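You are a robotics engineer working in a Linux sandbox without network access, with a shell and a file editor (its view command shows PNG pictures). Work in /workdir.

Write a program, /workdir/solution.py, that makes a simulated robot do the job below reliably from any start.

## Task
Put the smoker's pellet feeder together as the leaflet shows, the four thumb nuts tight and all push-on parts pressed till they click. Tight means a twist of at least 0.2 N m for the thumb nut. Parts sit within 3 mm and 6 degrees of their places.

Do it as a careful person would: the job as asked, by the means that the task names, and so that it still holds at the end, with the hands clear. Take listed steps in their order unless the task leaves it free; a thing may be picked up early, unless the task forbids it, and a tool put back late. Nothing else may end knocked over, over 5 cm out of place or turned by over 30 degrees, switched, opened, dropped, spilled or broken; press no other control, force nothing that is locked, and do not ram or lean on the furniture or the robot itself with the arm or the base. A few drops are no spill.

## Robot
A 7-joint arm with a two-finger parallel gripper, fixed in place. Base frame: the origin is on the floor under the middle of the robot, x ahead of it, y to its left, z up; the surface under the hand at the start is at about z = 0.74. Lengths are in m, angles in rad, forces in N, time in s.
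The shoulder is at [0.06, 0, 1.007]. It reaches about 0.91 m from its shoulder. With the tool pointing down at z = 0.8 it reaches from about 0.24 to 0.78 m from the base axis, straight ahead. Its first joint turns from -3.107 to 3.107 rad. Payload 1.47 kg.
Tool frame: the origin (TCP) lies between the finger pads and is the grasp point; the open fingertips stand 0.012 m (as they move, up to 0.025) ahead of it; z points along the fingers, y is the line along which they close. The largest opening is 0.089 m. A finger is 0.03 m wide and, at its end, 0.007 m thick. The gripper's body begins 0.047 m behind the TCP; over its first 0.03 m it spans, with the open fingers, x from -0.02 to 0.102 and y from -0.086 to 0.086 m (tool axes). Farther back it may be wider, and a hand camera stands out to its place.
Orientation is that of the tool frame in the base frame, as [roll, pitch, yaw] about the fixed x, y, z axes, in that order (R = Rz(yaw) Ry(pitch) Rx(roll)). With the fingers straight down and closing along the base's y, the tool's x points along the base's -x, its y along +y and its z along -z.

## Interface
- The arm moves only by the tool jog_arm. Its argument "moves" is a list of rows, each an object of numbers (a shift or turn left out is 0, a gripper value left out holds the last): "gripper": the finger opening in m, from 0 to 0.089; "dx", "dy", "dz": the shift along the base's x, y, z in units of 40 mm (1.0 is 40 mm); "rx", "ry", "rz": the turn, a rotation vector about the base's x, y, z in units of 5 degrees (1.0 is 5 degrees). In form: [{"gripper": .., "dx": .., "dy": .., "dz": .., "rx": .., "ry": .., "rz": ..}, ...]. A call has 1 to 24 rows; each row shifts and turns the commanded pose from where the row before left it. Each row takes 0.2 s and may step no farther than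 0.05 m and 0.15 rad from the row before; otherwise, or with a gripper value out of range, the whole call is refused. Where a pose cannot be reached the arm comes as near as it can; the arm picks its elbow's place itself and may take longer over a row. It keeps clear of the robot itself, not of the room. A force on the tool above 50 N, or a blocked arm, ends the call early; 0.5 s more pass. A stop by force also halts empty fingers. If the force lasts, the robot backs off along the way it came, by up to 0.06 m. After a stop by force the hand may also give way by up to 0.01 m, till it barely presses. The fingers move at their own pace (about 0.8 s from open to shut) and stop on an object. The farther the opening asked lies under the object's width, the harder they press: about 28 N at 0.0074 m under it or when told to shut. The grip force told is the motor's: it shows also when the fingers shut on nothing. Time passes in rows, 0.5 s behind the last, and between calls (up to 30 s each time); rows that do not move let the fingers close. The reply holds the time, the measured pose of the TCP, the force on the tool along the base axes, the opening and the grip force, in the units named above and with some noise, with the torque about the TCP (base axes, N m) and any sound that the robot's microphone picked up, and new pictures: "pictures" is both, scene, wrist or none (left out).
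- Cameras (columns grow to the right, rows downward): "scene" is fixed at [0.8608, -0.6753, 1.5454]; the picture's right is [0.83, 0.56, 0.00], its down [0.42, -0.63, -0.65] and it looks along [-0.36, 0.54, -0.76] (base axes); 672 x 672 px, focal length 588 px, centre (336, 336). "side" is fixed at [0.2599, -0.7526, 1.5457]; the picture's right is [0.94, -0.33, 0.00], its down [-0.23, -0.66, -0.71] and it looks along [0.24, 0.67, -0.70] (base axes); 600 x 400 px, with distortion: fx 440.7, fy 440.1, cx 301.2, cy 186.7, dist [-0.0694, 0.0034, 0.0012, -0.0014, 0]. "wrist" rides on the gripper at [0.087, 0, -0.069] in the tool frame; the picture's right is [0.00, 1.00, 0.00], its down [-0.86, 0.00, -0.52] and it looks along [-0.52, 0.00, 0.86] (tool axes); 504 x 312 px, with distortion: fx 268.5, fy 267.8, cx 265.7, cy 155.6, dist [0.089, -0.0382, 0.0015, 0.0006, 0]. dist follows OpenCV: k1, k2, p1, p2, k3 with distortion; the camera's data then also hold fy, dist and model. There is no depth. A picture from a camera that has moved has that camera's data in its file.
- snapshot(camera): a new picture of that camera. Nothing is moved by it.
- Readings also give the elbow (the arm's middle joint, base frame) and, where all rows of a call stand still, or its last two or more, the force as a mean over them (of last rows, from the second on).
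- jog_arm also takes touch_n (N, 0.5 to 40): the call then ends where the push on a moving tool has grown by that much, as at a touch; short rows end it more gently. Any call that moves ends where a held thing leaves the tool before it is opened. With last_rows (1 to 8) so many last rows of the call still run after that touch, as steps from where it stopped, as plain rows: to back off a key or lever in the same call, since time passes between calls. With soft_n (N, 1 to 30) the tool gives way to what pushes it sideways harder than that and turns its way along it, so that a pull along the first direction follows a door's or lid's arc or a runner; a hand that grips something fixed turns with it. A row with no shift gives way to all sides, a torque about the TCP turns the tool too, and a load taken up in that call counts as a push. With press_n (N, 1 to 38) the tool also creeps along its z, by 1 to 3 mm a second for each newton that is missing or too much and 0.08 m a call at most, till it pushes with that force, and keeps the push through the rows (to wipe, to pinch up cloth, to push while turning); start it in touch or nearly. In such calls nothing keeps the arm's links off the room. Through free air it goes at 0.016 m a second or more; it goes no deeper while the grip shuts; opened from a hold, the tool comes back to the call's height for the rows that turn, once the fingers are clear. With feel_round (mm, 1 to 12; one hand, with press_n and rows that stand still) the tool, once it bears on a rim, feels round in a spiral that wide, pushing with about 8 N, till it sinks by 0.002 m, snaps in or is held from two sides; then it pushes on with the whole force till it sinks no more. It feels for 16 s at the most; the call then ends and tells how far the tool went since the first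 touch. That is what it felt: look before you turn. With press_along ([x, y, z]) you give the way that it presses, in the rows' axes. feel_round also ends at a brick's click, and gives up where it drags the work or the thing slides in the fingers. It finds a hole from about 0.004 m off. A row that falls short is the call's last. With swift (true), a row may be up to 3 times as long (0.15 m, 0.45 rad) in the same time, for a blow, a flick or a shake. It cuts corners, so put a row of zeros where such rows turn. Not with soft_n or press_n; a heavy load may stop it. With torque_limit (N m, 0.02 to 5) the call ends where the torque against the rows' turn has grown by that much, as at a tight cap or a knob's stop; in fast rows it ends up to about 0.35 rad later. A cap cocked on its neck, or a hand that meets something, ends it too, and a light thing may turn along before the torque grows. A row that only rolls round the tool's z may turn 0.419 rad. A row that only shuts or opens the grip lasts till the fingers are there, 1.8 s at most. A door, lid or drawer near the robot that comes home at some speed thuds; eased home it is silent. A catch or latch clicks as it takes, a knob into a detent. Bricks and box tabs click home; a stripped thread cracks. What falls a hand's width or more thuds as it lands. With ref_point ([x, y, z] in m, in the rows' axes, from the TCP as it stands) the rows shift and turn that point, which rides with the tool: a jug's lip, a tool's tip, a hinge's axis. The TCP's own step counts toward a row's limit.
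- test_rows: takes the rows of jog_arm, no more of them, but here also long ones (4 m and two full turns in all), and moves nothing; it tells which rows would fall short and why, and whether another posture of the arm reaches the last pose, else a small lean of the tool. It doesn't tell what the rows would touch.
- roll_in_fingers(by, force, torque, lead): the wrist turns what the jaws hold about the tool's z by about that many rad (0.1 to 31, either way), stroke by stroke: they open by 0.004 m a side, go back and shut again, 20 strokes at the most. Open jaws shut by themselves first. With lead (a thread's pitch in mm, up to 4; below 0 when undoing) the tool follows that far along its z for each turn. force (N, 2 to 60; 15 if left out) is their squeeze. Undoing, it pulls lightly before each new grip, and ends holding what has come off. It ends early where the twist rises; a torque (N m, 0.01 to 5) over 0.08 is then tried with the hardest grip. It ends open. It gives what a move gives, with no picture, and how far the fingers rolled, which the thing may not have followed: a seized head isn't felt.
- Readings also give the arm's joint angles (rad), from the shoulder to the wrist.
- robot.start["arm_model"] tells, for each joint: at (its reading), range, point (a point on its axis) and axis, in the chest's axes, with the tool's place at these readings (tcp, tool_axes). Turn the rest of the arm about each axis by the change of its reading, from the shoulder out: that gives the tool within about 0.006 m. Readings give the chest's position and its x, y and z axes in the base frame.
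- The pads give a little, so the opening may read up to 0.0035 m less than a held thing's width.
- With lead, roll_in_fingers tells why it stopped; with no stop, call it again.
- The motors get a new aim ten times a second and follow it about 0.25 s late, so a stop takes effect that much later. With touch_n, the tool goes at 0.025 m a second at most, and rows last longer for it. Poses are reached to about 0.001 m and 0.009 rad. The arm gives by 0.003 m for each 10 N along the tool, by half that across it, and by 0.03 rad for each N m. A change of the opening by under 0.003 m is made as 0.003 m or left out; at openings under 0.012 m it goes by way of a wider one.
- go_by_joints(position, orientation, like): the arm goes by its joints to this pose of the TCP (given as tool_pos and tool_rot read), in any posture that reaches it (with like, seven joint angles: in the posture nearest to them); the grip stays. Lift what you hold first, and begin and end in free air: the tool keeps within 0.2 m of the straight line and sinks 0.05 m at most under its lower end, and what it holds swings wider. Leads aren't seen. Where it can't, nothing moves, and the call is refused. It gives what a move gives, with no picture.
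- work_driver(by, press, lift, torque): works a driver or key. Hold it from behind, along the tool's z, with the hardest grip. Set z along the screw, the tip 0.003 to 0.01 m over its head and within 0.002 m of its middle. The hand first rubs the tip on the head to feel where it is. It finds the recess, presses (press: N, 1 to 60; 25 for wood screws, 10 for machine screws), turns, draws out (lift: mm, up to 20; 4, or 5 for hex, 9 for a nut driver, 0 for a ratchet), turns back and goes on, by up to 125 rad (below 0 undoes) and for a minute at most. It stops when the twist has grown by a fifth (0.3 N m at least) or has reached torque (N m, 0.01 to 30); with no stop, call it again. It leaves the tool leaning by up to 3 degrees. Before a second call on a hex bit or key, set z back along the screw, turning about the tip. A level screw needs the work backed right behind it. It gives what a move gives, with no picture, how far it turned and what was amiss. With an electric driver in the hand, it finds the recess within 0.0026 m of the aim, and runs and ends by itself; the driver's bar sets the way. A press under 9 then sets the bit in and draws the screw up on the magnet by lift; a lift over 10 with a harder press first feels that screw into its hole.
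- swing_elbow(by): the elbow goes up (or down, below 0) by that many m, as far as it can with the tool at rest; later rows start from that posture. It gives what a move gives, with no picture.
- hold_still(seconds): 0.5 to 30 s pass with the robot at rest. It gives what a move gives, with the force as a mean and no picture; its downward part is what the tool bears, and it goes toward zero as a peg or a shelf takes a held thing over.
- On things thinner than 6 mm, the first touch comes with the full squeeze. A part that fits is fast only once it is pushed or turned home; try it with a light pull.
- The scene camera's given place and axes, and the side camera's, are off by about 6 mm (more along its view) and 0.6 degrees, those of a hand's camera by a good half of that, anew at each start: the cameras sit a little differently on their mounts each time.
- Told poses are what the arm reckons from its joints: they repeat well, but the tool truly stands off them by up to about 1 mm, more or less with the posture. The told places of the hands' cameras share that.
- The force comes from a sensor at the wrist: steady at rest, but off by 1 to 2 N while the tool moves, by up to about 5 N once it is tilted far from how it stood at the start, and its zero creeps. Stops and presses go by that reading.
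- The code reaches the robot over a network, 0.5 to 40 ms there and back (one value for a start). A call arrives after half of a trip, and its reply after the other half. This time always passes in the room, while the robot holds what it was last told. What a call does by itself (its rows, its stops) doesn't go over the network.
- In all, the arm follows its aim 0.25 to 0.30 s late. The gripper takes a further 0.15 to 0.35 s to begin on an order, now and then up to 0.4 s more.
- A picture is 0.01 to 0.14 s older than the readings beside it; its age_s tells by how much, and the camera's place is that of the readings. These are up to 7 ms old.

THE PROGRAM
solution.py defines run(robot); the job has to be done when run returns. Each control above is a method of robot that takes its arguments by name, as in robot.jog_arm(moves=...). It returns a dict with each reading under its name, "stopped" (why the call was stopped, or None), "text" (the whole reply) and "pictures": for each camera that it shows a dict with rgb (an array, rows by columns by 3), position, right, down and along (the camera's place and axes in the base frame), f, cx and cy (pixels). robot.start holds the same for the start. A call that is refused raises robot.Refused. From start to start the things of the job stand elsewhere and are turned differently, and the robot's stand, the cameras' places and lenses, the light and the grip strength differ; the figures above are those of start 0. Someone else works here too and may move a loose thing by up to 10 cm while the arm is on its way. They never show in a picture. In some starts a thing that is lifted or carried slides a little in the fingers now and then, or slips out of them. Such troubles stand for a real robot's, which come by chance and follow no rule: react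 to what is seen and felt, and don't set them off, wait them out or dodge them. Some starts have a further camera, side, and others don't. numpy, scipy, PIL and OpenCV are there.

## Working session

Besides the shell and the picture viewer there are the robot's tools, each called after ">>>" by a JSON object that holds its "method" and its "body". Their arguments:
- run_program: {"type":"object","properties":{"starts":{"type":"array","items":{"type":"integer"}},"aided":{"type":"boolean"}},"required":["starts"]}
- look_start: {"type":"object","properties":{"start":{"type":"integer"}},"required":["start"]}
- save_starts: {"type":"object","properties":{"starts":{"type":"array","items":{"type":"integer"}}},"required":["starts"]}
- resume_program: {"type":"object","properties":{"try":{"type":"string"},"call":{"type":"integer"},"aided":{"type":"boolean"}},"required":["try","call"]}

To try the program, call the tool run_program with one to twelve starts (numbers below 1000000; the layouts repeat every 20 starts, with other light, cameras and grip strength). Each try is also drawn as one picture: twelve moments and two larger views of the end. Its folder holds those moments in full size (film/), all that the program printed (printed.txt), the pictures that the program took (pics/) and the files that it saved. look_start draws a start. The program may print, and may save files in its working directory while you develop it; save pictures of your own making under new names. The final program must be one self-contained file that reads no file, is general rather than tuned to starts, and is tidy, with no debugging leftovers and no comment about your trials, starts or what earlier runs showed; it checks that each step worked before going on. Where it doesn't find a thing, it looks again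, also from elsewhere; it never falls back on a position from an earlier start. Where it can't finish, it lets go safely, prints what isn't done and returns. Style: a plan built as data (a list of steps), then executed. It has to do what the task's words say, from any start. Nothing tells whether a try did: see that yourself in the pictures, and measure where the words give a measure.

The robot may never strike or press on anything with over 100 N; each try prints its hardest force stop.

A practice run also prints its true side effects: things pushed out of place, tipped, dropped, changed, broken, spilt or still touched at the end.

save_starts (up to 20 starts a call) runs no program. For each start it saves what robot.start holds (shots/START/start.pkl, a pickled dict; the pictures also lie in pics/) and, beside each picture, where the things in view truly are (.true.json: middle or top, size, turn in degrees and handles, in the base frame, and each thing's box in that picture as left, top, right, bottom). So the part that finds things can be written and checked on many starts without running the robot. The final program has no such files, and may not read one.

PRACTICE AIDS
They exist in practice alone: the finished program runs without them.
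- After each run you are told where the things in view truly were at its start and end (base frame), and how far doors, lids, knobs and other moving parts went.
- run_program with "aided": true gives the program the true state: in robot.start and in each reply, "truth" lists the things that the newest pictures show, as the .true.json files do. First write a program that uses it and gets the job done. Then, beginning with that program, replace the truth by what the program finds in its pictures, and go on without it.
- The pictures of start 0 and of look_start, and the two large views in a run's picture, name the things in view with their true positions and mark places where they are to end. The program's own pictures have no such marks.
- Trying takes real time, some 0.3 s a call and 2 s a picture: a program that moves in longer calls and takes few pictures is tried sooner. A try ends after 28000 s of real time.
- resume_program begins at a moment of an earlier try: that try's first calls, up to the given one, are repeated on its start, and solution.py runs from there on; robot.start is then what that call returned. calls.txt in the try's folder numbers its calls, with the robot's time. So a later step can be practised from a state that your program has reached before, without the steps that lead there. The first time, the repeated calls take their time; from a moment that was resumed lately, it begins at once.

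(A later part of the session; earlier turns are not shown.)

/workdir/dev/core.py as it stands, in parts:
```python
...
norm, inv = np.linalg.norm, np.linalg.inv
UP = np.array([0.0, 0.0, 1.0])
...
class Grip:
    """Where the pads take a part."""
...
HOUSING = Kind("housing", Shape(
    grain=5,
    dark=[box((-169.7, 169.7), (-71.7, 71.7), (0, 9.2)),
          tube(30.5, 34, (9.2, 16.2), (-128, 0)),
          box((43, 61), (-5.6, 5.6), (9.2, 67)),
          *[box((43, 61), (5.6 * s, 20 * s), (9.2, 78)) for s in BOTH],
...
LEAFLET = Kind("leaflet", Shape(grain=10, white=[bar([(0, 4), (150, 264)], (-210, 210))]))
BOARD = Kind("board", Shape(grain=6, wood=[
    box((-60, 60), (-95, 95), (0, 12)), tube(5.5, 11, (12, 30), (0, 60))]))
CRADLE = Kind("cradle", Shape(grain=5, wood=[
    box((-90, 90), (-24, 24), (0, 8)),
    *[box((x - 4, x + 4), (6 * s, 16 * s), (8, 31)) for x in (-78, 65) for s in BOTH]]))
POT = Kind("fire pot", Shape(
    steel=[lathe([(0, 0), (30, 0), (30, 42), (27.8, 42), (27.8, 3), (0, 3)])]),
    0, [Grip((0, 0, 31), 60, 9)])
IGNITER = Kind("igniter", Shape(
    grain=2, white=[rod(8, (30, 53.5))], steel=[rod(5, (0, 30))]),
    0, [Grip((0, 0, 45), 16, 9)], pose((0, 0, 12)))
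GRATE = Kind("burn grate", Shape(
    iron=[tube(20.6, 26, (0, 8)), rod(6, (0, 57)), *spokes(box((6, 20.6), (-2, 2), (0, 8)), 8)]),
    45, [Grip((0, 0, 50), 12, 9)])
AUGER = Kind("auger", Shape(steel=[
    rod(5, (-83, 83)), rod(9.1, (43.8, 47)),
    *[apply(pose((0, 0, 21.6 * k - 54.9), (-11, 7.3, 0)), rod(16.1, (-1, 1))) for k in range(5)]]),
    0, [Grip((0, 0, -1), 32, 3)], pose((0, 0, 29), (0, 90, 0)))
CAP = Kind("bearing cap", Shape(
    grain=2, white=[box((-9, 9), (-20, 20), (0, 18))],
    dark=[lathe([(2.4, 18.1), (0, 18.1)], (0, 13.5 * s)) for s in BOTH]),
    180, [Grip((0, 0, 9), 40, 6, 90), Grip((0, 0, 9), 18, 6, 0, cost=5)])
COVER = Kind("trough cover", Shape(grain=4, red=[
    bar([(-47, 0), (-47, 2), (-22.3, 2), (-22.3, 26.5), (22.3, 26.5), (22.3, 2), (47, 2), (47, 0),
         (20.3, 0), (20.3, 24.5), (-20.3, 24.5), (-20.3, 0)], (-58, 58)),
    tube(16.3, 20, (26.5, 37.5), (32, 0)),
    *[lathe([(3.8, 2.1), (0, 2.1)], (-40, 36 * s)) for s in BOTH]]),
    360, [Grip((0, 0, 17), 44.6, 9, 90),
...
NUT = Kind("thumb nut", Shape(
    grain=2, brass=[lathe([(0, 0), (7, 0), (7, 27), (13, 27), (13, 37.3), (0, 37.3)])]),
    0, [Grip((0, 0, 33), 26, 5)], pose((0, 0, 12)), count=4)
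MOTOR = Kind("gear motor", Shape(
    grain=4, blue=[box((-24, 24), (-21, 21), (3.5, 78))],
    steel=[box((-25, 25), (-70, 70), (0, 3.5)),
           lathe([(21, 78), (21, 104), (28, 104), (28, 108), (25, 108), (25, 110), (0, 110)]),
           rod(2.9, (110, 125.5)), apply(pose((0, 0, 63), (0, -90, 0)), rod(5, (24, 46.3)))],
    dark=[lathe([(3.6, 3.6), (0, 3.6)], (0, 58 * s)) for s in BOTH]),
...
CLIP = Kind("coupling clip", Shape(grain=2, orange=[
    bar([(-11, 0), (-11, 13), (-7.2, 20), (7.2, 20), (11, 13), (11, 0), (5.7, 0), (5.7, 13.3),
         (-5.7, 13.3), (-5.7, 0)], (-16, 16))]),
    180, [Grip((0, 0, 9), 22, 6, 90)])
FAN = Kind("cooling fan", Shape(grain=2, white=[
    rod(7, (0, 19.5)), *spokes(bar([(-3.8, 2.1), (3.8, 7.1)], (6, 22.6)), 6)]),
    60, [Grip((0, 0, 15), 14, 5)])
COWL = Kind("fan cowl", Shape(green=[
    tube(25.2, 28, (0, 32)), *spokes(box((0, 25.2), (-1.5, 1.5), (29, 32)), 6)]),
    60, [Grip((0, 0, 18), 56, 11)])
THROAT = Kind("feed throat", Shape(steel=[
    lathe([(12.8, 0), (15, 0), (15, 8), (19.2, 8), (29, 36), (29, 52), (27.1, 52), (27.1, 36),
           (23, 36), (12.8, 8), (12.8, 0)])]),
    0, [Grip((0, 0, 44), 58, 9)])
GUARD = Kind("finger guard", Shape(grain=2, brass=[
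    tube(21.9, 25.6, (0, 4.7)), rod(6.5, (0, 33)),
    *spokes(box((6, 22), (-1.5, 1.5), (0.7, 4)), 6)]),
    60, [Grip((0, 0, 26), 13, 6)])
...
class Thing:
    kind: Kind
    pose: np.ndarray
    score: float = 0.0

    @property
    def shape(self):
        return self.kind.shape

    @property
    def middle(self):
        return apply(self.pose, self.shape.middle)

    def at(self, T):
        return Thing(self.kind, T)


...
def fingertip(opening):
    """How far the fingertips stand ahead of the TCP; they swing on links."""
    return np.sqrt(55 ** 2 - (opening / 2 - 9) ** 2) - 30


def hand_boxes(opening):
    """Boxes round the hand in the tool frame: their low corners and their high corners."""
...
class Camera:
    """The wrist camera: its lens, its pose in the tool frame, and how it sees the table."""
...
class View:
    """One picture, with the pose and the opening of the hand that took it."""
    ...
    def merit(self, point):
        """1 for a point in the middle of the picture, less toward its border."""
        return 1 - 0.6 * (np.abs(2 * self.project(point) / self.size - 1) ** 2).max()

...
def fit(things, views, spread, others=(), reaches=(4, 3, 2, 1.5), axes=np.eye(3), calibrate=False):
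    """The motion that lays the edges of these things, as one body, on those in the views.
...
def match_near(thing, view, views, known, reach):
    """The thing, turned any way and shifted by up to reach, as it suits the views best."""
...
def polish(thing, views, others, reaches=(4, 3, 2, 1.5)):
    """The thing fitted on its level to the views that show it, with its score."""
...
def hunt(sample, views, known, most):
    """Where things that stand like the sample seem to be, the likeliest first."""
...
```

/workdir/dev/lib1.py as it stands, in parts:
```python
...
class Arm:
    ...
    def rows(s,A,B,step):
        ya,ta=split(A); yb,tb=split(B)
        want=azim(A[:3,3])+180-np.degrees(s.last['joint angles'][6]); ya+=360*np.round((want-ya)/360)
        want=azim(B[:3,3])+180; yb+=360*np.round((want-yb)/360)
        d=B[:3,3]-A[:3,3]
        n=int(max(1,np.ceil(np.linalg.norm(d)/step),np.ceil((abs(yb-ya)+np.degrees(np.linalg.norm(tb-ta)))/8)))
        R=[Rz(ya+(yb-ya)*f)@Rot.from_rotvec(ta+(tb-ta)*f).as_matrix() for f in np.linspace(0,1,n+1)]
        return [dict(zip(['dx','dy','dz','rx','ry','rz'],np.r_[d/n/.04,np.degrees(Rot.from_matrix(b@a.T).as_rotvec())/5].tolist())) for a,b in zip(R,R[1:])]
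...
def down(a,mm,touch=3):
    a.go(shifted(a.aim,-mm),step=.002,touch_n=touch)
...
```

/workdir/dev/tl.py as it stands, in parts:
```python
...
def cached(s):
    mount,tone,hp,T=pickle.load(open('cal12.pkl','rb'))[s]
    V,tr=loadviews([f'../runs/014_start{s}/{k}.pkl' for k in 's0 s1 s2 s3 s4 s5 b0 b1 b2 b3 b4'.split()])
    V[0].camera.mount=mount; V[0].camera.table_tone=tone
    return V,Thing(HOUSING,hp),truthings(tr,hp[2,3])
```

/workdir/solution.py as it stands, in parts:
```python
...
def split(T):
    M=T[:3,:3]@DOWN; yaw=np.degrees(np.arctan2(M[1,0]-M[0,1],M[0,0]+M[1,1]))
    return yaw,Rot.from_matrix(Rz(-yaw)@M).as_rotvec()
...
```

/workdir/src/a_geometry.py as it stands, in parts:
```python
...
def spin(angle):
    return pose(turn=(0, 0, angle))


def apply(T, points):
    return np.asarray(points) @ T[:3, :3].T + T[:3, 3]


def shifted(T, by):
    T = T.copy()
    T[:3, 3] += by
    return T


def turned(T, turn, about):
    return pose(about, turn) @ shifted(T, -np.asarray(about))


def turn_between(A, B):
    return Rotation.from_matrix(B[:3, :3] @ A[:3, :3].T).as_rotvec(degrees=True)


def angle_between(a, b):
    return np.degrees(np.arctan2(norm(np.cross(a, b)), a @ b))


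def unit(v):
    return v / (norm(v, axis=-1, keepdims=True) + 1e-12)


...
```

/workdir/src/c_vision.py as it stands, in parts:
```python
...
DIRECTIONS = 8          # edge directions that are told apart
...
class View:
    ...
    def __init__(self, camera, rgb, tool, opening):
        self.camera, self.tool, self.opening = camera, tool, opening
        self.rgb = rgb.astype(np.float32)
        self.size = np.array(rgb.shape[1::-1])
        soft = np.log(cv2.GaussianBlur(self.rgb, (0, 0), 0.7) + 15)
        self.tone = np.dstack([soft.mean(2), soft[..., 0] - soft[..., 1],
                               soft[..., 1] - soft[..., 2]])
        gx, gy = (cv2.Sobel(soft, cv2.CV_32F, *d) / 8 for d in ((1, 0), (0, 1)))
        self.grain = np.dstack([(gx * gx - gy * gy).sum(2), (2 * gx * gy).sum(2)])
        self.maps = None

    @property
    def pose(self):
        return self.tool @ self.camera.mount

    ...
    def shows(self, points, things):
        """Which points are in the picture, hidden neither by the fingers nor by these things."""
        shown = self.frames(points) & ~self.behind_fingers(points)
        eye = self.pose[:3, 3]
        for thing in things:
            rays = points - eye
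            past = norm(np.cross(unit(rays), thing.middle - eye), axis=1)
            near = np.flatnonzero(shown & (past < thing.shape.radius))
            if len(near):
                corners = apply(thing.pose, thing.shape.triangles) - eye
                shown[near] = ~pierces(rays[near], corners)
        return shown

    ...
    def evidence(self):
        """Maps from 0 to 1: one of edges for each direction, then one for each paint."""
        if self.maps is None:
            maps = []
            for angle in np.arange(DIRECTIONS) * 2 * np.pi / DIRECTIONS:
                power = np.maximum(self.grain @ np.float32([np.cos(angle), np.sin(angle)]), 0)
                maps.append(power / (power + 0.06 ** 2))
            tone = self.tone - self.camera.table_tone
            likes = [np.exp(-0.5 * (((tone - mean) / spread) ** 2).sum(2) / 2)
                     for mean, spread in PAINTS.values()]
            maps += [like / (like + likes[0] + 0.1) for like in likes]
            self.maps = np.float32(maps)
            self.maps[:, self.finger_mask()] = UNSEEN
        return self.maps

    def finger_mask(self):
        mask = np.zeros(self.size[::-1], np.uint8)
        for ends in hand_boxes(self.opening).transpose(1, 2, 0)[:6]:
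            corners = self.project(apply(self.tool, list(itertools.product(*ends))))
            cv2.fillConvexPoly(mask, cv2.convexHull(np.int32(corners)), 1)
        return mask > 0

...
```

View /tmp/a.png

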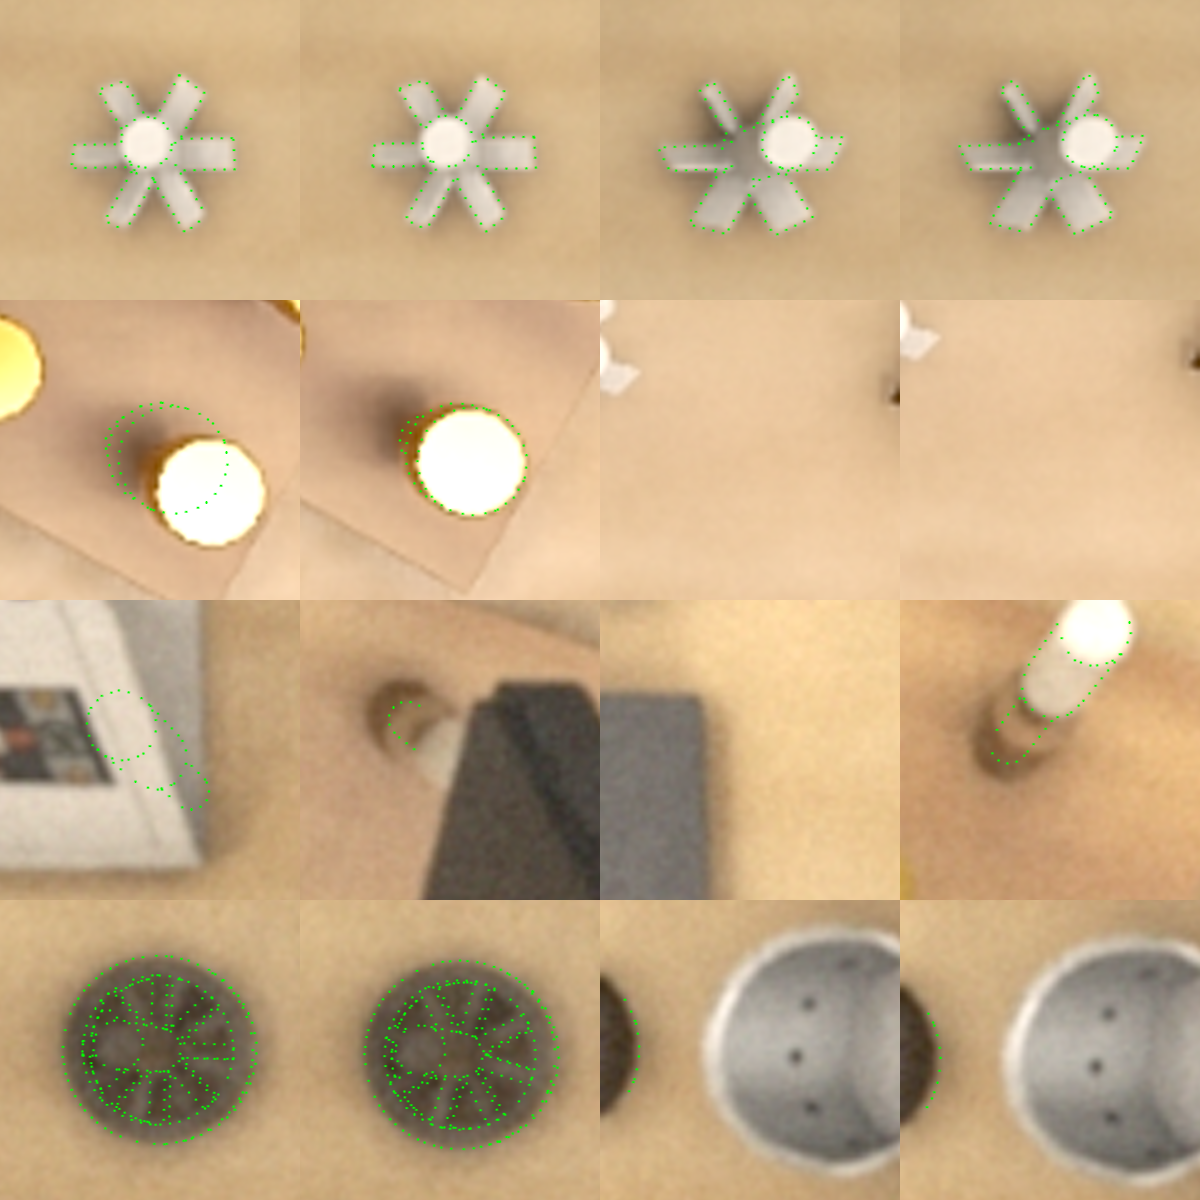

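```bash
cd /workdir; python3 - <<'E'
p='/workdir/src/c_vision.py'; s=open(p).read()
s=s.replace('''            self.maps = np.float32(maps)
''','''            self.maps = np.float32(maps)
            glare = (self.rgb[..., :2] > 240).all(2) & (self.rgb[..., 2] > 215)
            for paint in ("brass", "steel"):
                self.maps[DIRECTIONS + list(PAINTS).index(paint), glare] = 0.7
''')
s=s.replace('''        self.maps = None

''','''        self.maps = None
        self.carried = []       # what the hand holds; it hides things as the fingers do

''',1)
s=s.replace('''        for thing in things:
            rays = points - eye
''','''        for thing in (*things, *self.carried):
            rays = points - eye
''')
s=s.replace('''    def finger_mask(self):''','''    def finger_mask(self):''')
open(p,'w').write(s)
E
cat > src/e_planning.py <<'E'
# ---------------------------------------------------------------- planning moves

SHOULDER = np.array([60.0, 0.0, 1007.0])
REACH = 636             # greatest stretch that is planned with
DOWN = pose(turn=(0, 180, 0))
TILTS = (0, -10, 10, -17, 17, -25, 25, -35, 35, -45, 45)
ROOM_TO_TAKE, ROOM_TO_LEAVE = 14, 9     # how much wider than a part the fingers open


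def heading(v):
    return np.degrees(np.arctan2(v[1], v[0]))


def hand_pose(at, yaw, tilt=0):
    """Fingers down, turned by yaw, and tilted about the line along which they close."""
    return pose(at) @ spin(yaw) @ pose(turn=(0, -tilt, 0)) @ DOWN


def backed(tool, by):
    return tool @ pose((0, 0, -by))


def stretch(tool):
    """The distance that upper arm and forearm have to span for this pose."""
    wrist = backed(tool, 247)[:3, 3] - SHOULDER
    along = wrist @ tool[:3, 2]
    return np.hypot(along, norm(wrist - along * tool[:3, 2]) - 76)


def within_reach(tool):
    while stretch(tool) > REACH:
        tool = shifted(tool, 3 * unit((SHOULDER - tool[:3, 3]) * (1, 1, 0)))
    return tool


def yaw_and_lean(tool):
    """The yaw as the wrist reaches it without passing its stop, and the lean left over."""
    M = tool @ DOWN
    middle = heading(tool[:3, 3] - SHOULDER) + 180
    yaw = heading((M[0, 0] + M[1, 1], M[1, 0] - M[0, 1]))
    return middle + (yaw - middle + 180) % 360 - 180, turn_between(np.eye(4), spin(-yaw) @ M)


def wrist_roll(tool):
    return yaw_and_lean(tool)[0] - heading(tool[:3, 3] - SHOULDER) - 180


def looking_at(point, yaw, tilt, distance, mount):
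    """The pose of the hand from which its camera looks at a point."""
    tool = hand_pose((0, 0, 0), yaw, tilt)
    return within_reach(shifted(tool, point - apply(tool @ mount, (0, 0, distance))))


def lowest(tool, boxes):
    low, high = boxes
    return tool[2, 3] + np.minimum(low * tool[2, :3], high * tool[2, :3]).sum(1).min()


def clearance(tool, boxes, cloud, enough=25):
    """The least distance between boxes in the tool frame and a cloud of points."""
    low, high = boxes
    points = apply(inv(tool), cloud)
    points = points[((points > low.min(0) - enough) & (points < high.max(0) + enough)).all(1), None]
    gaps = np.maximum(np.maximum(low - points, points - high), 0)
    return np.sqrt((gaps ** 2).sum(2).min(initial=enough ** 2))


def cloud_of(things):
    return np.vstack([np.zeros((0, 3))] + [apply(t.pose, t.shape.cloud) for t in things])


def route(start, start_yaw, goal, boxes, cloud, ceiling):
    """Poses that lead across from above the start to above the goal, with the boxes higher
    than the ceiling and clear of the cloud."""
    (_, lean), (goal_yaw, goal_lean) = yaw_and_lean(start), yaw_and_lean(goal)
    ends = np.r_[start[:3, 3], start_yaw, lean], np.r_[goal[:3, 3], goal_yaw, goal_lean]
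    count = 2 + int(max(norm(ends[1][:3] - ends[0][:3]) / 38, abs(goal_yaw - start_yaw) / 7.5))
    line = [pose(p[:3]) @ spin(p[3]) @ pose(turn=p[4:]) @ DOWN for p in np.linspace(*ends, count)]
    for height in ceiling + np.arange(0, 200, 15):
        path = [within_reach(shifted(T, UP * max(0, height - lowest(T, boxes)))) for T in line]
        if all(clearance(T, boxes, cloud) > 12 for T in path):
            break
    return path


@dataclass
class Grasp:
    """A way to take a part, and the pose in which it is then set down."""
    width: float
    hold: np.ndarray        # the part's pose in the tool frame
    goal: np.ndarray
    cost: float = 0.0


def ways_to_take(thing, floor):
    """Poses of the hand on a thing that rests on this floor, each with its grip and tilt."""
    axis = thing.pose[:3, 2]
    for grip in thing.kind.grips:
        if grip.across is not None:
            across = (thing.pose @ spin(grip.across))[:3, 0]
            yaws = heading(across) + np.array([90, -90]) if abs(across[2]) < 0.1 else ()
        elif abs(axis[2]) > 0.99:
            yaws = range(0, 360, 15)
        else:
            yaws = heading(axis) + np.array([0, 180])
        at = apply(thing.pose, grip.at)
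        depth = min(grip.depth, at[2] - floor - 2)
        for yaw, tilt in itertools.product(yaws, TILTS):
            # A tilted pad reaches down with one corner, so that corner is moved to the part.
            sine, cosine = np.sin(np.radians(tilt)), np.cos(np.radians(tilt))
            past = (depth - 15 * (1 - abs(sine)) * abs(sine)) / cosine
            offset = pose((-15 * sine, 0, past - fingertip(grip.width)))
            yield hand_pose(at, yaw, tilt) @ offset, grip, tilt


def awkwardness(tool, opening, cloud, floor, way_out):
    """How little a pose of the open hand is to be wished for; infinite if it won't do."""
    lean, roll = angle_between(tool[:3, 2], -UP), abs(wrist_roll(tool))
    boxes, far = hand_boxes(opening), max(stretch(tool), stretch(shifted(tool, 30 * UP)))
    if lean > 56 or roll > 170 - lean or far > REACH or lowest(tool, boxes) < floor + 1:
        return np.inf
    room = min(clearance(shifted(tool, way_out * k), boxes, cloud) for k in (0, 20, 45))
    return 60 / (room - 1.5) + roll / 90 + max(0, far - 615) / 5 if room > 2.5 else np.inf


def plan_grasp(thing, floor, goals, others):
    """The best way to take the thing to one of the goals, or None."""
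    cloud, takes, best = cloud_of(others), [], None
    for tool, grip, tilt in ways_to_take(thing, floor):
        cost = awkwardness(tool, grip.width + ROOM_TO_TAKE, cloud, floor, -tool[:3, 2])
        takes.append((cost + grip.cost + abs(tilt) / 2, tool, grip))
    for cost, tool, grip in sorted(takes, key=lambda take: take[0]):
        if cost >= (best.cost if best else np.inf):
            break
        hold = inv(tool) @ thing.pose
        for goal in goals:
            there = goal @ inv(hold)
            total = (cost + abs(wrist_roll(there) - wrist_roll(tool)) / 90
                     + awkwardness(there, grip.width + ROOM_TO_LEAVE, cloud, goal[2, 3] - 90, UP))
            if total < (best.cost if best else np.inf):
                best = Grasp(grip.width, hold, goal, total)
    return best
E
cat > src/f_arm.py <<'E'
# ---------------------------------------------------------------- the arm

class Trouble(Exception):
    """Something didn't go as planned; the step may be tried again."""


def row(shift=(0, 0, 0), turn=(0, 0, 0)):
    values = np.r_[np.asarray(shift) / 40, np.asarray(turn) / 5].tolist()
    return dict(zip(("dx", "dy", "dz", "rx", "ry", "rz"), values))


def fingers(opening):
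    return {"gripper": min(opening, 89) / 1000}


class Arm:
    """The robot's moves, with its readings and the pose that it was last told to take."""

    def __init__(self, robot):
        self.robot, self.clicks, self.holding = robot, 0, False
        self.read(robot.start)
        self.aim = self.pose

    def read(self, reply):
        self.reply, self.stopped = reply, reply.get("stopped")
        turn = Rotation.from_euler("xyz", reply["tool_rot"]).as_rotvec(degrees=True)
        self.pose = pose(np.array(reply["tool_pos"]) * 1000, turn)
        self.opening, self.twist = reply["gripper_width"] * 1000, reply["wrist_torque"][2]
        self.clicks += any(sound in str(reply.get("heard")) for sound in ("snap", "click"))

    @property
    def yaw(self):
        """The hand's yaw, counted on as the last joint stands."""
        yaw = yaw_and_lean(self.pose)[0]
        by_joint = heading(self.pose[:3, 3] - SHOULDER) + 180 - np.degrees(
            self.reply["joint angles"][6])
        return yaw + 360 * round((by_joint - yaw) / 360)

    def jog(self, rows, **options):
        for first in range(0, len(rows), 24):
            self.read(self.robot.jog_arm(moves=rows[first:first + 24], **options))
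            if self.stopped:
                self.aim = self.pose
            if self.holding and (self.opening < 3 or "left the tool" in str(self.stopped)):
                self.holding = False
                raise Trouble("it slipped out of the fingers")
            if self.stopped:
                break

    def rows_to(self, target, step):
        shift, turn = target[:3, 3] - self.aim[:3, 3], turn_between(self.aim, target)
        count = int(max(norm(shift) / step, norm(turn) / 8.4)) + 1
        self.aim = target
        return [row(shift / count, turn / count)] * count

    def move(self, *path, step=45, settle=0):
        """Goes through free air along a path of poses."""
        self.jog([r for target in path for r in self.rows_to(target, step)] + [row()] * settle)
        if self.stopped:
            raise Trouble("the arm was stopped on its way")
        if norm(self.pose[:3, 3] - self.aim[:3, 3]) > (2 if settle else 12):
            self.jog([row()] * 2)
            if norm(self.pose[:3, 3] - self.aim[:3, 3]) > 2:
                self.aim = self.pose

    def align(self, target, tip=(0, 0, 0)):
        """Brings the hand to a pose, exactly so at the point tip of the tool frame."""
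        self.move(target, step=15, settle=2)
        for _ in range(4):
            at = apply(self.pose, tip)
            off, turn = apply(target, tip) - at, turn_between(self.pose, target)
            if norm(off[:2]) < 0.3 and abs(off[2]) < 1 and norm(turn) < 0.6:
                break
            turn = turn * 0.7 * (norm(turn) >= 0.6)
            self.move(shifted(turned(self.aim, turn, at), off * (0.7 if norm(off) < 2 else 1)),
                      step=15, settle=2)

    def feel(self, by, force, step=2.0):
        """Moves slowly until it pushes with this force; tells whether it came to that."""
        self.jog(self.rows_to(shifted(self.aim, by), step), touch_n=force)
        return bool(self.stopped)

    def push(self, force, travel):
        """Pushes down. The arm would give way outward, so it is steered a little inward."""
        inward = unit((SHOULDER - self.aim[:3, 3]) * (1, 1, 0))
        give = 0.7 * force
        return self.feel(0.17 * give * inward - (give + travel) * UP, force, step=1.5)

    def feel_round(self):
        """Seeks the hole under the held part, and then eases off."""
        self.jog([row()] * 4, press_n=8, feel_round=3, press_along=[0, 0, -1])
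        self.aim = self.pose
        self.feel(-8 * UP, 3)

    def open(self, opening):
        self.holding = False
        self.jog([fingers(opening)])

    def shut(self):
        self.jog([fingers(0)])
        self.holding = self.opening > 3

    def picture(self):
        return self.robot.snapshot(camera="wrist")["pictures"]["wrist"]["rgb"]
E
grep -n "feel_round\|press_along" runs/0*/calls.txt | head -3; cat runs/012_start0/calls.txt | tail -3
```

```text
565 1133.2 s jog_arm
566 1134.8 s jog_arm
567 1134.8 s snapshot
```

```bash
cd /workdir; python3 - <<'E'
p='/workdir/src/e_planning.py'; s=open(p).read()
a=s.index('def ways_to_take')
s=s[:a]+'''def ways_to_take(thing):
    """Poses of the hand on a thing as it rests, each with its grip and tilt."""
    axis = thing.pose[:3, 2]
    for grip in thing.kind.grips:
        if grip.across is not None:
            across = (thing.pose @ spin(grip.across))[:3, 0]
            yaws = heading(across) + np.array([90, -90]) if abs(across[2]) < 0.1 else ()
        elif abs(axis[2]) > 0.99:
            yaws = range(0, 360, 15)
        else:
            yaws = heading(axis) + np.array([0, 180])
        at = apply(thing.pose, grip.at)
        depth = min(grip.depth, at[2] - thing.foot - 2)
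        for yaw, tilt in itertools.product(yaws, TILTS):
            # A tilted pad reaches down with one corner, so that corner is moved to the part.
            sine, cosine = np.sin(np.radians(tilt)), np.cos(np.radians(tilt))
            past = (depth - 15 * (1 - abs(sine)) * abs(sine)) / cosine
            offset = pose((-15 * sine, 0, past - fingertip(grip.width)))
            yield hand_pose(at, yaw, tilt) @ offset, grip, tilt


def awkwardness(tool, opening, cloud, table, way_out):
    """How little a pose of the open hand is to be wished for; infinite if it won't do."""
    lean, roll = angle_between(tool[:3, 2], -UP), abs(wrist_roll(tool))
    boxes, far = hand_boxes(opening), max(stretch(tool), stretch(shifted(tool, 30 * UP)))
    if lean > 56 or roll > 170 - lean or far > REACH or lowest(tool, boxes) < table + 1:
        return np.inf
    room = min(clearance(shifted(tool, way_out * k), boxes, cloud) for k in (0, 20, 45))
    if room < 2.5:
        return np.inf
    return 60 / (room - 1.5) + lean / 4 + roll / 90 + max(0, far - 615) / 5


def plan_grasp(thing, goals, others, table):
    """The best way to take the thing to one of the goals, or None."""
    cloud, own, takes, best = cloud_of(others), cloud_of([thing]), [], None
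    for tool, grip, tilt in ways_to_take(thing):
        opening = grip.width + ROOM_TO_TAKE
        if not tilt or clearance(tool, hand_boxes(opening), own) > 0.5:
            takes.append((grip.cost + awkwardness(tool, opening, cloud, table, -tool[:3, 2]),
                          tool, grip))
    for cost, tool, grip in sorted(takes, key=lambda take: take[0]):
        if cost + 2.5 >= (best.cost if best else np.inf):
            break
        hold = inv(tool) @ thing.pose
        for goal in goals:
            there = goal @ inv(hold)
            total = (cost + abs(wrist_roll(there) - wrist_roll(tool)) / 90
                     + awkwardness(there, grip.width + ROOM_TO_LEAVE, cloud, table, UP))
            if total < (best.cost if best else np.inf):
                best = Grasp(grip.width, hold, goal, total)
    return best
'''
open(p,'w').write(s)
p='/workdir/src/b_parts.py'; s=open(p).read()
s=s.replace('''    score: float = 0.0

    @property
    def shape''','''    score: float = 0.0
    place: np.ndarray = None    # once it is fitted: where it belongs, in the housing's frame

    @property
    def shape''')
s=s.replace('''    def at(self, T):''','''    @property
    def foot(self):
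        return apply(self.pose, self.shape.points)[:, 2].min()

    @property
    def top(self):
        return apply(self.pose, self.shape.points)[:, 2].max()

    def at(self, T):''')
s=s.replace('0, [Grip((0, 0, -1), 32, 3)]','360, [Grip((0, 0, -1), 32, 3)]')
open(p,'w').write(s)
E
cat > src/g_job.py <<'E'
# ---------------------------------------------------------------- the job

TABLE = 740.0           # about; it is measured at the housing
FOUND = 0.5             # least score of a thing that counts as seen
SURVEY = [(720, a) for a in (-42, -21, 0, 21, 42)] + [(480, a) for a in (50, 25, 0, -25, -50)]
IN_GRIP = np.array([3, 0, 3, 0, 5.0, 0])        # how a part can slide between the pads
SEARCH_ORDER = (MOTOR, COVER, COWL, NUT, GUARD, CLIP, GRATE, THROAT, POT, AUGER, CAP, FAN, IGNITER)
TIGHT = 0.27            # N m; the job asks for 0.2


@dataclass
class Step:
    kind: Kind
    seat: np.ndarray    # its place in the housing's frame
    on: Kind            # the part that takes it
    lead: float         # how far above its seat it stands if it misses its hole
    snug: float = 0.0   # how far above its seat it stands before it is pressed or screwed
    finish: str = "rest"


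PLAN = [
    Step(POT, pose((-128, 0, 9)), HOUSING, 7),
    Step(IGNITER, pose((-152, 54, 13)), HOUSING, 30, 1.5, "click"),
    Step(GRATE, pose((-128, 0, 12)), POT, 39),
    Step(AUGER, pose((-5, 0, 72), (0, 90, 0)), HOUSING, 11),
    Step(CAP, pose((52, 0, 78)), HOUSING, 7, 1, "click"),
    Step(COVER, pose((-18, 0, 68)), HOUSING, 16),
    Step(NUT, pose((-58, -36, 70)), HOUSING, 13.5, 6.6, "screw"),
    Step(NUT, pose((-58, 36, 70)), HOUSING, 13.5, 6.6, "screw"),
    Step(MOTOR, pose((128, 0, 9)), HOUSING, 16.5),
    Step(NUT, pose((128, -58, 12.5)), HOUSING, 13, 6.6, "screw"),
    Step(NUT, pose((128, 58, 12.5)), HOUSING, 13, 6.6, "screw"),
    Step(CLIP, pose((80.5, 0, 63.7)), MOTOR, 13.5, 3, "click"),
    Step(FAN, pose((128, 0, 120.5)), MOTOR, 14, 2.5, "click"),
    Step(COWL, pose((128, 0, 117)), MOTOR, 18, 1.5, "click"),
    Step(THROAT, pose((14, 0, 95)), COVER, 11),
    Step(GUARD, pose((14, 0, 131)), THROAT, 16),
]


class Job:
    def __init__(self, robot):
        self.arm = Arm(robot)
        self.camera = Camera(robot.start["pictures"]["wrist"], self.arm.pose)
        self.table = TABLE
        self.assembly = []      # the housing, then the parts fitted so far
        self.fixtures = []      # leaflet, board and cradle
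        self.loose = []         # parts that wait on the table
        self.part = self.grasp = self.hold_as_seen = None       # what the hand holds, and how

    def things(self, but=None):
        return [t for t in self.assembly + self.fixtures + self.loose if t is not but]

    def carried(self):
        return self.part.at(self.arm.pose @ self.grasp.hold)

    # ---- getting about and looking

    def look(self):
        return View(self.camera, self.arm.picture(), self.arm.pose, self.arm.opening)

    def travel(self, goal, opening=None):
        """Goes up and across to above the goal, over everything that stands loose."""
        arm = self.arm
        boxes = hand_boxes(max(arm.opening, opening or 0))
        if arm.holding:
            points = apply(self.grasp.hold, self.part.shape.points)
            boxes = np.concatenate([boxes, [[points.min(0)], [points.max(0)]]], axis=1)
        ceiling = max([self.table + 60] + [t.top for t in self.loose]) + 15
        path = route(arm.aim, arm.yaw, goal, boxes, cloud_of(self.things()), ceiling)
        arm.move(path[0])
        if opening:
            arm.open(opening)
        arm.move(*path[1:], settle=2)

    def view_from(self, tool):
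        self.travel(tool)
        if norm(tool - self.arm.aim) > 1:
            self.arm.move(tool, settle=2)
        return self.look()

    def view_down(self, place, distance=380):
        yaw = heading(place - SHOULDER) + 180
        return self.view_from(looking_at(place, yaw, -31, distance, self.camera.mount))

    def survey(self):
        return [self.view_down(apply(pose(SHOULDER * (1, 1, 0)) @ spin(angle), (far, 0, self.table)))
                for far, angle in SURVEY]

    def find_everything(self):
        self.arm.open(89)
        views = self.survey()
        self.camera.table_tone = np.median([view.tone[::4, ::4] for view in views], axis=(0, 1, 2))
        for kind, group in ((HOUSING, self.assembly), (LEAFLET, self.fixtures)):
            found = hunt(Thing(kind, pose(TABLE * UP)), views, self.things(), 2)
            group += [thing for thing in found[:1] if thing.score > FOUND]
        if not self.assembly:
            raise Trouble("the housing isn't to be seen")
        self.calibrate()
        for kind in SEARCH_ORDER:
            self.find_laid_out(kind, views)

    def calibrate(self):
        """Looks at the housing from all round, to learn how the camera truly sits."""
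        housing, views = self.assembly[0], []
        housing.place = np.eye(4)
        middle = housing.pose[:3, 3] + 50 * UP
        ahead = heading(middle - SHOULDER)
        for yaw, tilt in ((180, -25), (270, 0), (180, 0), (90, 0), (20, 0)):
            views.append(self.view_from(
                looking_at(middle, ahead + yaw, tilt, 220, self.camera.mount)))
        housing.pose = fit([housing], views, [20, 20, 2, 0, 0, 20], calibrate=True,
                           reaches=(12, 9, 6, 4, 3, 2, 1.5)) @ housing.pose
        self.table = housing.pose[2, 3]

    def find_laid_out(self, kind, views):
        level = pose(self.table * UP)
        if kind is IGNITER:
            found = [polish(Thing(kind, board.pose @ pose((0, 60, 12))), views, self.things())
                     for board in self.fixtures if board.kind is BOARD]
        else:
            found = hunt(Thing(kind, level @ kind.stand), views, self.things(), kind.count + 5)
        found = [thing for thing in found[:kind.count] if thing.score > FOUND - 0.05]
        self.loose += found
        if found and kind is AUGER:
            self.fixtures.append(Thing(CRADLE, found[0].pose @ inv(kind.stand)))
        if found and kind is NUT:
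            middle = np.mean([nut.pose[:3, 3] for nut in found], axis=0)
            view = max(views, key=lambda v: v.merit(middle))
            board = match_near(Thing(BOARD, shifted(level, middle * (1, 1, 0))), view, views,
                               self.things(), 60)
            if apply(inv(board.pose), middle)[1] > 0:
                board.pose = board.pose @ spin(180)
            self.fixtures.append(board)

    def search(self, kind, near):
        """Looks for a part that isn't where it was: first near that place, then everywhere."""
        self.arm.open(89)
        for everywhere in (near is None, True):
            places = [] if everywhere else [near * (1, 1, 0) + (0, y, self.table) for y in (-70, 70)]
            views = [self.view_down(place, 330) for place in places] or self.survey()
            found = []
            for level in (0, 12):
                sample = Thing(kind, shifted(kind.stand, (self.table + level - 12 * (
                    kind in (NUT, IGNITER))) * UP))
                found += hunt(sample, views, self.things(), 6)
            best = max(found, key=lambda thing: thing.score, default=None)
            if best and best.score > FOUND:
                self.loose.append(best)
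                return best
        raise Trouble("it isn't to be seen")

    # ---- taking a part

    def goals(self, step):
        """The poses that the part may have in its seat."""
        return [self.assembly[0].pose @ step.seat @ spin(turn)
                for turn in range(0, 360, step.kind.period or 15)]

    def approach(self, thing, goals):
        """Goes to just above the thing, and follows it if it has been moved."""
        for _ in range(5):
            grasp = plan_grasp(thing, goals, self.things(but=thing), self.table)
            if not grasp:
                raise Trouble("the hand can't get at it")
            views = []
            for back in (None, 50):
                above = within_reach(backed(thing.pose @ inv(grasp.hold), back or 100))
                if back:
                    self.arm.move(above, settle=2)
                else:
                    self.travel(above, grasp.width + ROOM_TO_TAKE)
                views.append(self.look())
                seen = match_near(thing, views[-1], views[-1:], self.things(but=thing), 8)
                if seen.score < FOUND:
                    self.loose.remove(thing)
                    thing = self.search(thing.kind, thing.middle)
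                    break
                motion = nearest_alike(seen, thing.pose) @ inv(thing.pose)
                shift = norm(apply(motion, thing.middle) - thing.middle)
                thing.pose = motion @ thing.pose
                if shift > 4 or norm(turn_between(np.eye(4), motion)) > 6:
                    break
            else:
                return thing, grasp, views
        raise Trouble("it doesn't stay in its place")

    def take(self, thing, goals):
        arm = self.arm
        thing, grasp, views = self.approach(thing, goals)
        others = self.things(but=thing)
        thing.pose = fit([thing], views, [5, 5, 0.4, 0, 0, 5], others, (2, 1.5)) @ thing.pose
        tool = thing.pose @ inv(grasp.hold)
        arm.align(backed(tool, 35))
        if arm.feel(tool[:3, 2] * 35, 6, step=4):
            arm.move(backed(arm.aim, 40))
            raise Trouble("the fingers met something on their way down")
        arm.jog([row()] * 2)
        arm.shut()
        view = self.look()
        thing.pose = fit([thing], views + [view], [2, 2, 0.4, 0, 0, 3], others, (2, 1.5)) @ thing.pose
        seen = polish(thing, [view], others, (3, 2, 1.5))
        if not -4 < arm.opening - grasp.width < 1.5 or seen.score < FOUND - 0.1:
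            self.let_go(grasp.width + ROOM_TO_TAKE)
            raise Trouble("the fingers didn't close on it rightly")
        self.loose.remove(thing)
        self.part, self.grasp = seen, grasp
        grasp.hold = inv(view.tool) @ seen.pose
        self.hold_as_seen = self.hold_in(view)
        arm.move(within_reach(shifted(arm.aim, 30 * UP)), step=10)

    def hold_in(self, view):
        """The held part's pose in the tool frame, as this view has it."""
        part = self.part.at(view.tool @ self.grasp.hold)
        motion = fit([part], [view], IN_GRIP, reaches=(6, 4, 3, 2, 1.5), axes=view.tool[:3, :3])
        return inv(view.tool) @ motion @ part.pose

    def let_go(self, opening):
        self.arm.open(opening)
        self.arm.move(within_reach(backed(self.arm.aim, 45)), step=15, settle=2)

    # ---- fitting a part

    def look_at_seat(self, step, views):
        """Adds a view, and by it corrects the part's hold and the pose of what takes it."""
        view = self.look()
        seen = self.hold_in(view)
        self.note_slide(seen)
        view.carried = [self.carried()]
        views.append(view)
        motion = fit(self.assembly, views[-1:], [5, 5, 0, 0, 0, 2], reaches=(6, 4, 2.5))
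        for thing in self.assembly:
            thing.pose = motion @ thing.pose
        carrier = next(thing for thing in self.assembly if thing.kind is step.on)
        others = self.things(but=carrier)
        carrier.pose = fit([carrier], views, [1, 1, 0, 0, 0, 0.5], others, (2, 1.5)) @ carrier.pose
        return carrier.pose @ inv(carrier.place) @ self.part.place

    def note_slide(self, seen):
        change = seen @ inv(self.hold_as_seen)
        middle = apply(self.grasp.hold, self.part.shape.middle)
        if norm(apply(change, middle) - middle) > 1.2 or norm(turn_between(np.eye(4), change)) > 2.5:
            self.grasp.hold, self.hold_as_seen = change @ self.grasp.hold, seen

    def gap(self, seat):
        return (self.arm.pose @ self.grasp.hold)[2, 3] - seat[2, 3]

    def insert(self, step):
        """Lowers the held part into its seat, and returns that."""
        arm, grasp, views = self.arm, self.grasp, []
        self.part.place = inv(self.assembly[0].pose) @ grasp.goal
        self.travel(shifted(grasp.goal @ inv(grasp.hold), (step.lead + 30) * UP))
        seat = self.look_at_seat(step, views)
        for _ in range(3):
            arm.move(shifted(seat @ inv(grasp.hold), (step.lead + 6) * UP), step=20, settle=2)
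            seat = self.look_at_seat(step, views)
            arm.align(shifted(seat @ inv(grasp.hold), (step.lead + 4) * UP), grasp.hold[:3, 3])
            for force in (3, 8, None):
                if force:
                    arm.push(force, self.gap(seat) + 2)
                else:
                    arm.feel_round()
                if self.gap(seat) < step.snug + 2:
                    return seat
        raise Trouble("it doesn't go into its seat")

    def rest(self, step, seat):
        self.arm.push(5, 2)
        self.let_go(self.grasp.width + ROOM_TO_LEAVE)

    def click(self, step, seat):
        """Presses the part home in the grip, or else with the shut fingers on its top."""
        arm = self.arm
        if not arm.clicks:
            arm.push(22, step.snug + 2)
        self.let_go(self.grasp.width + ROOM_TO_LEAVE)
        if not arm.clicks:
            top = np.r_[seat[:2, 3], self.part.at(seat).top + step.snug + 5 + fingertip(0)]
            arm.open(0)
            arm.align(hand_pose(top, arm.yaw))
            arm.feel(-12 * UP, 3)
            for force in (28, 39):
                if not arm.clicks:
                    arm.push(force, step.snug + 2)
            arm.move(shifted(arm.aim, 40 * UP), step=15, settle=2)
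        if not arm.clicks:
            raise Trouble("it didn't click")

    def free_swing(self, tool, opening):
        """The yaws between which the hand can turn at this pose."""
        cloud, boxes, ends = cloud_of(self.things()), hand_boxes(opening), []
        allowed = np.degrees(self.arm.reply["joints allow a turn about the tool's z of"])
        for limit in -allowed:
            turn, more = 0, 2 * np.sign(limit)
            while abs(turn) < min(abs(limit) - 4, 85) and clearance(
                    tool @ spin(-turn - more), boxes, cloud) > 3.5:
                turn += more
            ends.append(self.arm.yaw + turn)
        return ends

    def screw(self, step, seat):
        """Runs the nut down stroke by stroke, then turns on until its twist is high enough."""
        arm, opening = self.arm, self.grasp.width + 7
        bottom = (seat @ inv(self.grasp.hold))[2, 3]
        at, yaw = arm.pose[:3, 3].copy(), arm.yaw
        low, high = self.free_swing(hand_pose((*at[:2], bottom), yaw), opening)

        def swing(start, end, sink=0.0):
            count = int(abs(end - start) / 22) + 1
            return [row(-sink / count * UP, (end - start) / count * UP)] * count

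        arm.holding, turned_by, rows = False, 0, []
        while not arm.stopped or not turned_by:
            if turned_by > 360 * (step.snug + 3):
                raise Trouble("the nut doesn't come tight")
            stroke = swing(yaw, low, (yaw - low) / 360 * (at[2] - turned_by / 360 > bottom))
            stroke += [row(), fingers(opening), *swing(low, high), fingers(0)]
            if len(rows + stroke) > 24:
                arm.jog(rows, torque_limit=0.15)
                rows = []
                if arm.stopped:
                    break
            rows += stroke
            turned_by, yaw = turned_by + yaw - low, high
            arm.stopped = None
        self.tighten(np.r_[at[:2], bottom], low, high, opening)

    def tighten(self, at, low, high, opening):
        arm = self.arm
        for _ in range(4):
            arm.open(opening)
            arm.aim = arm.pose
            start = min(high, arm.yaw + 60)
            arm.align(hand_pose(at, start))
            unloaded = arm.twist
            arm.shut()
            while arm.yaw > low + 3 and unloaded - arm.twist < TIGHT and arm.holding:
                arm.move(turned(arm.aim, -2.5 * UP, at), settle=1)
            if unloaded - arm.twist >= TIGHT:
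                self.let_go(opening + 3)
                return
        self.let_go(opening + 3)
        raise Trouble("the nut doesn't come tight")

    def confirm(self, seat):
        """Checks that the part sits in its seat, and counts it to the assembly."""
        seen = polish(self.part.at(seat), [self.look()], self.things(), (3, 2, 1.5))
        if seen.score < FOUND - 0.1 or norm(seen.pose[:3, 3] - seat[:3, 3]) > 3:
            raise Trouble("it doesn't sit in its seat")
        seen.place = self.part.place
        self.assembly.append(seen)

    def do(self, step):
        waiting = [thing for thing in self.loose if thing.kind is step.kind]
        thing = waiting[0] if waiting else self.search(step.kind, None)
        self.take(thing, self.goals(step))
        self.arm.clicks = 0
        seat = self.insert(step)
        getattr(self, step.finish)(step, seat)
        self.confirm(seat)


def run(robot):
    job = Job(robot)
    job.find_everything()
    for step in PLAN:
        try:
            job.do(step)
            print(f"{step.kind.name}: fitted")
        except Trouble as trouble:
            print(f"{step.kind.name}: {trouble}")
            if job.arm.holding:
                return
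    job.view_down(job.assembly[0].pose[:3, 3])
E
cat >> src/d_search.py <<'E'


def nearest_alike(thing, near):
    """Of the poses in which the thing looks the same, the one turned least from this one."""
    period = thing.kind.period or 0.25
    twist = heading((inv(thing.pose) @ near)[:3, 0])
    return thing.pose @ spin(period * round(twist / period))
E
cat > dev/debug.py <<'E'


# ================================================================ development log
import pickle as _pk, time as _tm, os as _os
np.set_printoptions(suppress=True, precision=2, linewidth=200)
_log = open("log.txt", "w"); _n = [0, 0]; _job = [None]
def L(*a): print(*a, file=_log, flush=True)
def _wrap(cls, name, after=None, before=None):
    f = getattr(cls, name)
    def g(self, *a, **k):
        if before: before(self, *a, **k)
        r = f(self, *a, **k)
        if after: after(self, r, *a, **k)
        return r
    setattr(cls, name, g)
_SKIP = ('t','tool_pos','tool_rot','ft_force','wrist_torque','gripper_width','grip_force','joint angles','elbow','chest position','chest axes','pictures','truth','text','stopped','mean force',"joints allow a turn about the tool's z of",'arm_model')
def _read(s, r, rep):
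    _n[1] += 1
    L('   #%d' % (_n[1] - 1), rep['t'], s.pose[:3, 3].round(1), 'y%.1f l%.1f' % (yaw_and_lean(s.pose)[0], angle_between(s.pose[:3, 2], -UP)), 'F', rep['ft_force'], 'Mz', s.twist, 'w%.1f' % s.opening,
      (s.stopped or '')[:60], {k: v for k, v in rep.items() if k not in _SKIP and not k.startswith('stopped in')} or '')
_wrap(Arm, 'read', _read)
for _m in ('feel', 'feel_round', 'align', 'open', 'shut'):
    _wrap(Arm, _m, before=lambda s, *a, _m=_m, **k: L('  ', _m, *[x for x in a if np.size(x) < 4]))
def _st(T): return (T.kind.name, T.pose, T.score, T.place)
def _look(s, v):
    _n[0] += 1; _n[1] += 1; L('  look', _n[0])
    _pk.dump(dict(rgb=v.rgb.astype(np.uint8), tool=v.tool, opening=v.opening, camera=vars(s.camera), table=s.table, t=s.arm.reply['t'], truth=s.arm.reply.get('truth'),
                  assembly=[_st(t) for t in s.assembly], fixtures=[_st(t) for t in s.fixtures], loose=[_st(t) for t in s.loose],
                  part=s.part and _st(s.part), grasp=s.grasp and vars(s.grasp), hold_as_seen=s.hold_as_seen, holding=s.arm.holding), open('v%03d.pkl' % _n[0], 'wb'))
_wrap(Job, 'look', _look)
def _d(T): return '%s %s y%.1f t%.1f s%.2f' % (T.kind.name, T.pose[:3, 3].round(1), heading(T.pose[:3, 0]), angle_between(T.pose[:3, 2], UP), T.score)
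_wrap(Job, 'find_everything', lambda s, r: [L('found', _d(t)) for t in s.things()])
_wrap(Job, 'do', before=lambda s, step: L('STEP', step.kind.name, 'cpu %.0f' % _tm.process_time()))
_wrap(Job, 'search', lambda s, r, *a: L(' search ->', _d(r)), lambda s, *a: L(' search', a[0].name))
_wrap(Job, 'approach', lambda s, r, *a: L(' approach', _d(r[0]), 'cost %.1f' % r[1].cost))
_wrap(Job, 'take', lambda s, r, *a: L(' took', _d(s.part), 'hold', s.grasp.hold[:3, 3]))
def _slide(s, seen):
    c = seen @ inv(s.hold_as_seen); m = apply(s.grasp.hold, s.part.shape.middle)
    L(' slide', apply(c, m) - m, turn_between(np.eye(4), c))
_wrap(Job, 'note_slide', before=_slide)
_wrap(Job, 'look_at_seat', lambda s, r, *a: L(' seat', r[:3, 3], 'housing', s.assembly[0].pose[:3, 3], '%.2f' % heading(s.assembly[0].pose[:3, 0])))
_wrap(Job, 'gap', lambda s, r, seat: L(' gap %.1f' % r, 'off', ((s.arm.pose @ s.grasp.hold)[:2, 3] - seat[:2, 3])))
_wrap(Job, 'free_swing', lambda s, r, *a: L(' swing', np.array(r)))
_wrap(Job, 'confirm', lambda s, r, seat: L(' confirmed', _d(s.assembly[-1]), s.assembly[-1].pose[:2, 3] - seat[:2, 3]))
_print = print
def print(*a, **k):
    if 'file' not in k: _print('SAY', *a, file=_log, flush=True)
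    if 'file' in k or 'fitted' not in str(a[0]): _print(*a, **k)
E
cat > dev/build.sh <<'E'
#!/bin/bash
# build.sh: dev/core.py only; build.sh dev: solution.py with the log; build.sh final: plain solution.py
cd /workdir/src; python3 - <<'P'
import glob
open('/workdir/dev/core.py','w').write('\n\n\n'.join(open(f).read().strip('\n') for f in sorted(glob.glob('[a-y]_*.py')))+'\n')
P
[ "$1" = dev ] && cat /workdir/dev/core.py /workdir/dev/debug.py > /workdir/solution.py
[ "$1" = final ] && cp /workdir/dev/core.py /workdir/solution.py
true
E
cd dev; ./build.sh; cat > t4.py <<'E'
from tl import *
import sys
for s in map(int,sys.argv[1:]):
    V,h,T=cached(s); lv=pose((0,0,740))
    L=hunt(Thing(LEAFLET,lv),V[:6],[h],1)[:1]; asm=[h]; out=[]
    for st in PLAN:
        t=[t for t in T if t.kind is st.kind][0]; T.remove(t); t0=time.time()
        g=plan_grasp(t,[h.pose@st.seat@spin(k) for k in range(0,360,st.kind.period or 15)],asm+L+T,740)
        if g:
            a=t.pose@inv(g.hold); b=g.goal@inv(g.hold)
            out.append('%s %.0f/%.0f>%.0f c%.0f w%.0f %.1fs'%(st.kind.name.split()[-1],yaw_and_lean(a)[0],yaw_and_lean(a)[1][1],yaw_and_lean(b)[0],g.cost,g.width,time.time()-t0))
        else: out.append(st.kind.name+' NONE')
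        asm.append(Thing(st.kind,h.pose@st.seat))
    print(s,' | '.join(out))
E
python3 t4.py 0 1 2 3 4 5 > /tmp/o1 & python3 t4.py 6 7 8 9 10 11 > /tmp/o2; wait; cat /tmp/o1 /tmp/o2
```

```text
Still running in the background as job /tmp/bash_jobs.1000/c2ef9a3341bf (pid 3147).
```

```bash
kill -- -$(cat /tmp/bash_jobs.1000/c2ef9a3341bf/pid); cat /tmp/o1 /tmp/o2; cd /workdir/dev; export OMP_NUM_THREADS=1; timeout 100 python3 -m cProfile -s cumtime t4.py 0 | head -30
```

```text
(no output)
```

```bash
cd /workdir/dev; export OMP_NUM_THREADS=1; cat > /tmp/w.py <<'E'
import faulthandler,sys; faulthandler.dump_traceback_later(30,exit=True)
sys.path.insert(0,'/workdir/dev'); sys.argv=['t4.py','0']; exec(open('t4.py').read())
E
python3 /tmp/w.py; cat > /tmp/w2.py <<'E'
import sys; sys.path.insert(0,'/workdir/dev')
from tl import *
V,h,T=cached(0); c=cloud_of(T+[h]); print(len(c)); t0=time.time()
for i in range(20): clearance(hand_pose((570,100,800),180),hand_boxes(40),c)
print((time.time()-t0)/20)
E
python3 /tmp/w2.py
```

```text
18679
0.0018584251403808594Timeout (0:00:30)!
Thread 0x00007ff22ccf8780 (most recent call first):
  File "/workdir/dev/core.py", line 34 in apply
  File "/workdir/dev/core.py", line 684 in clearance
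  File "/workdir/dev/core.py", line 744 in <genexpr>
  File "/workdir/dev/core.py", line 744 in awkwardness
  File "/workdir/dev/core.py", line 765 in plan_grasp
  File "<string>", line 8 in <module>
  File "/tmp/w.py", line 2 in <module>
```

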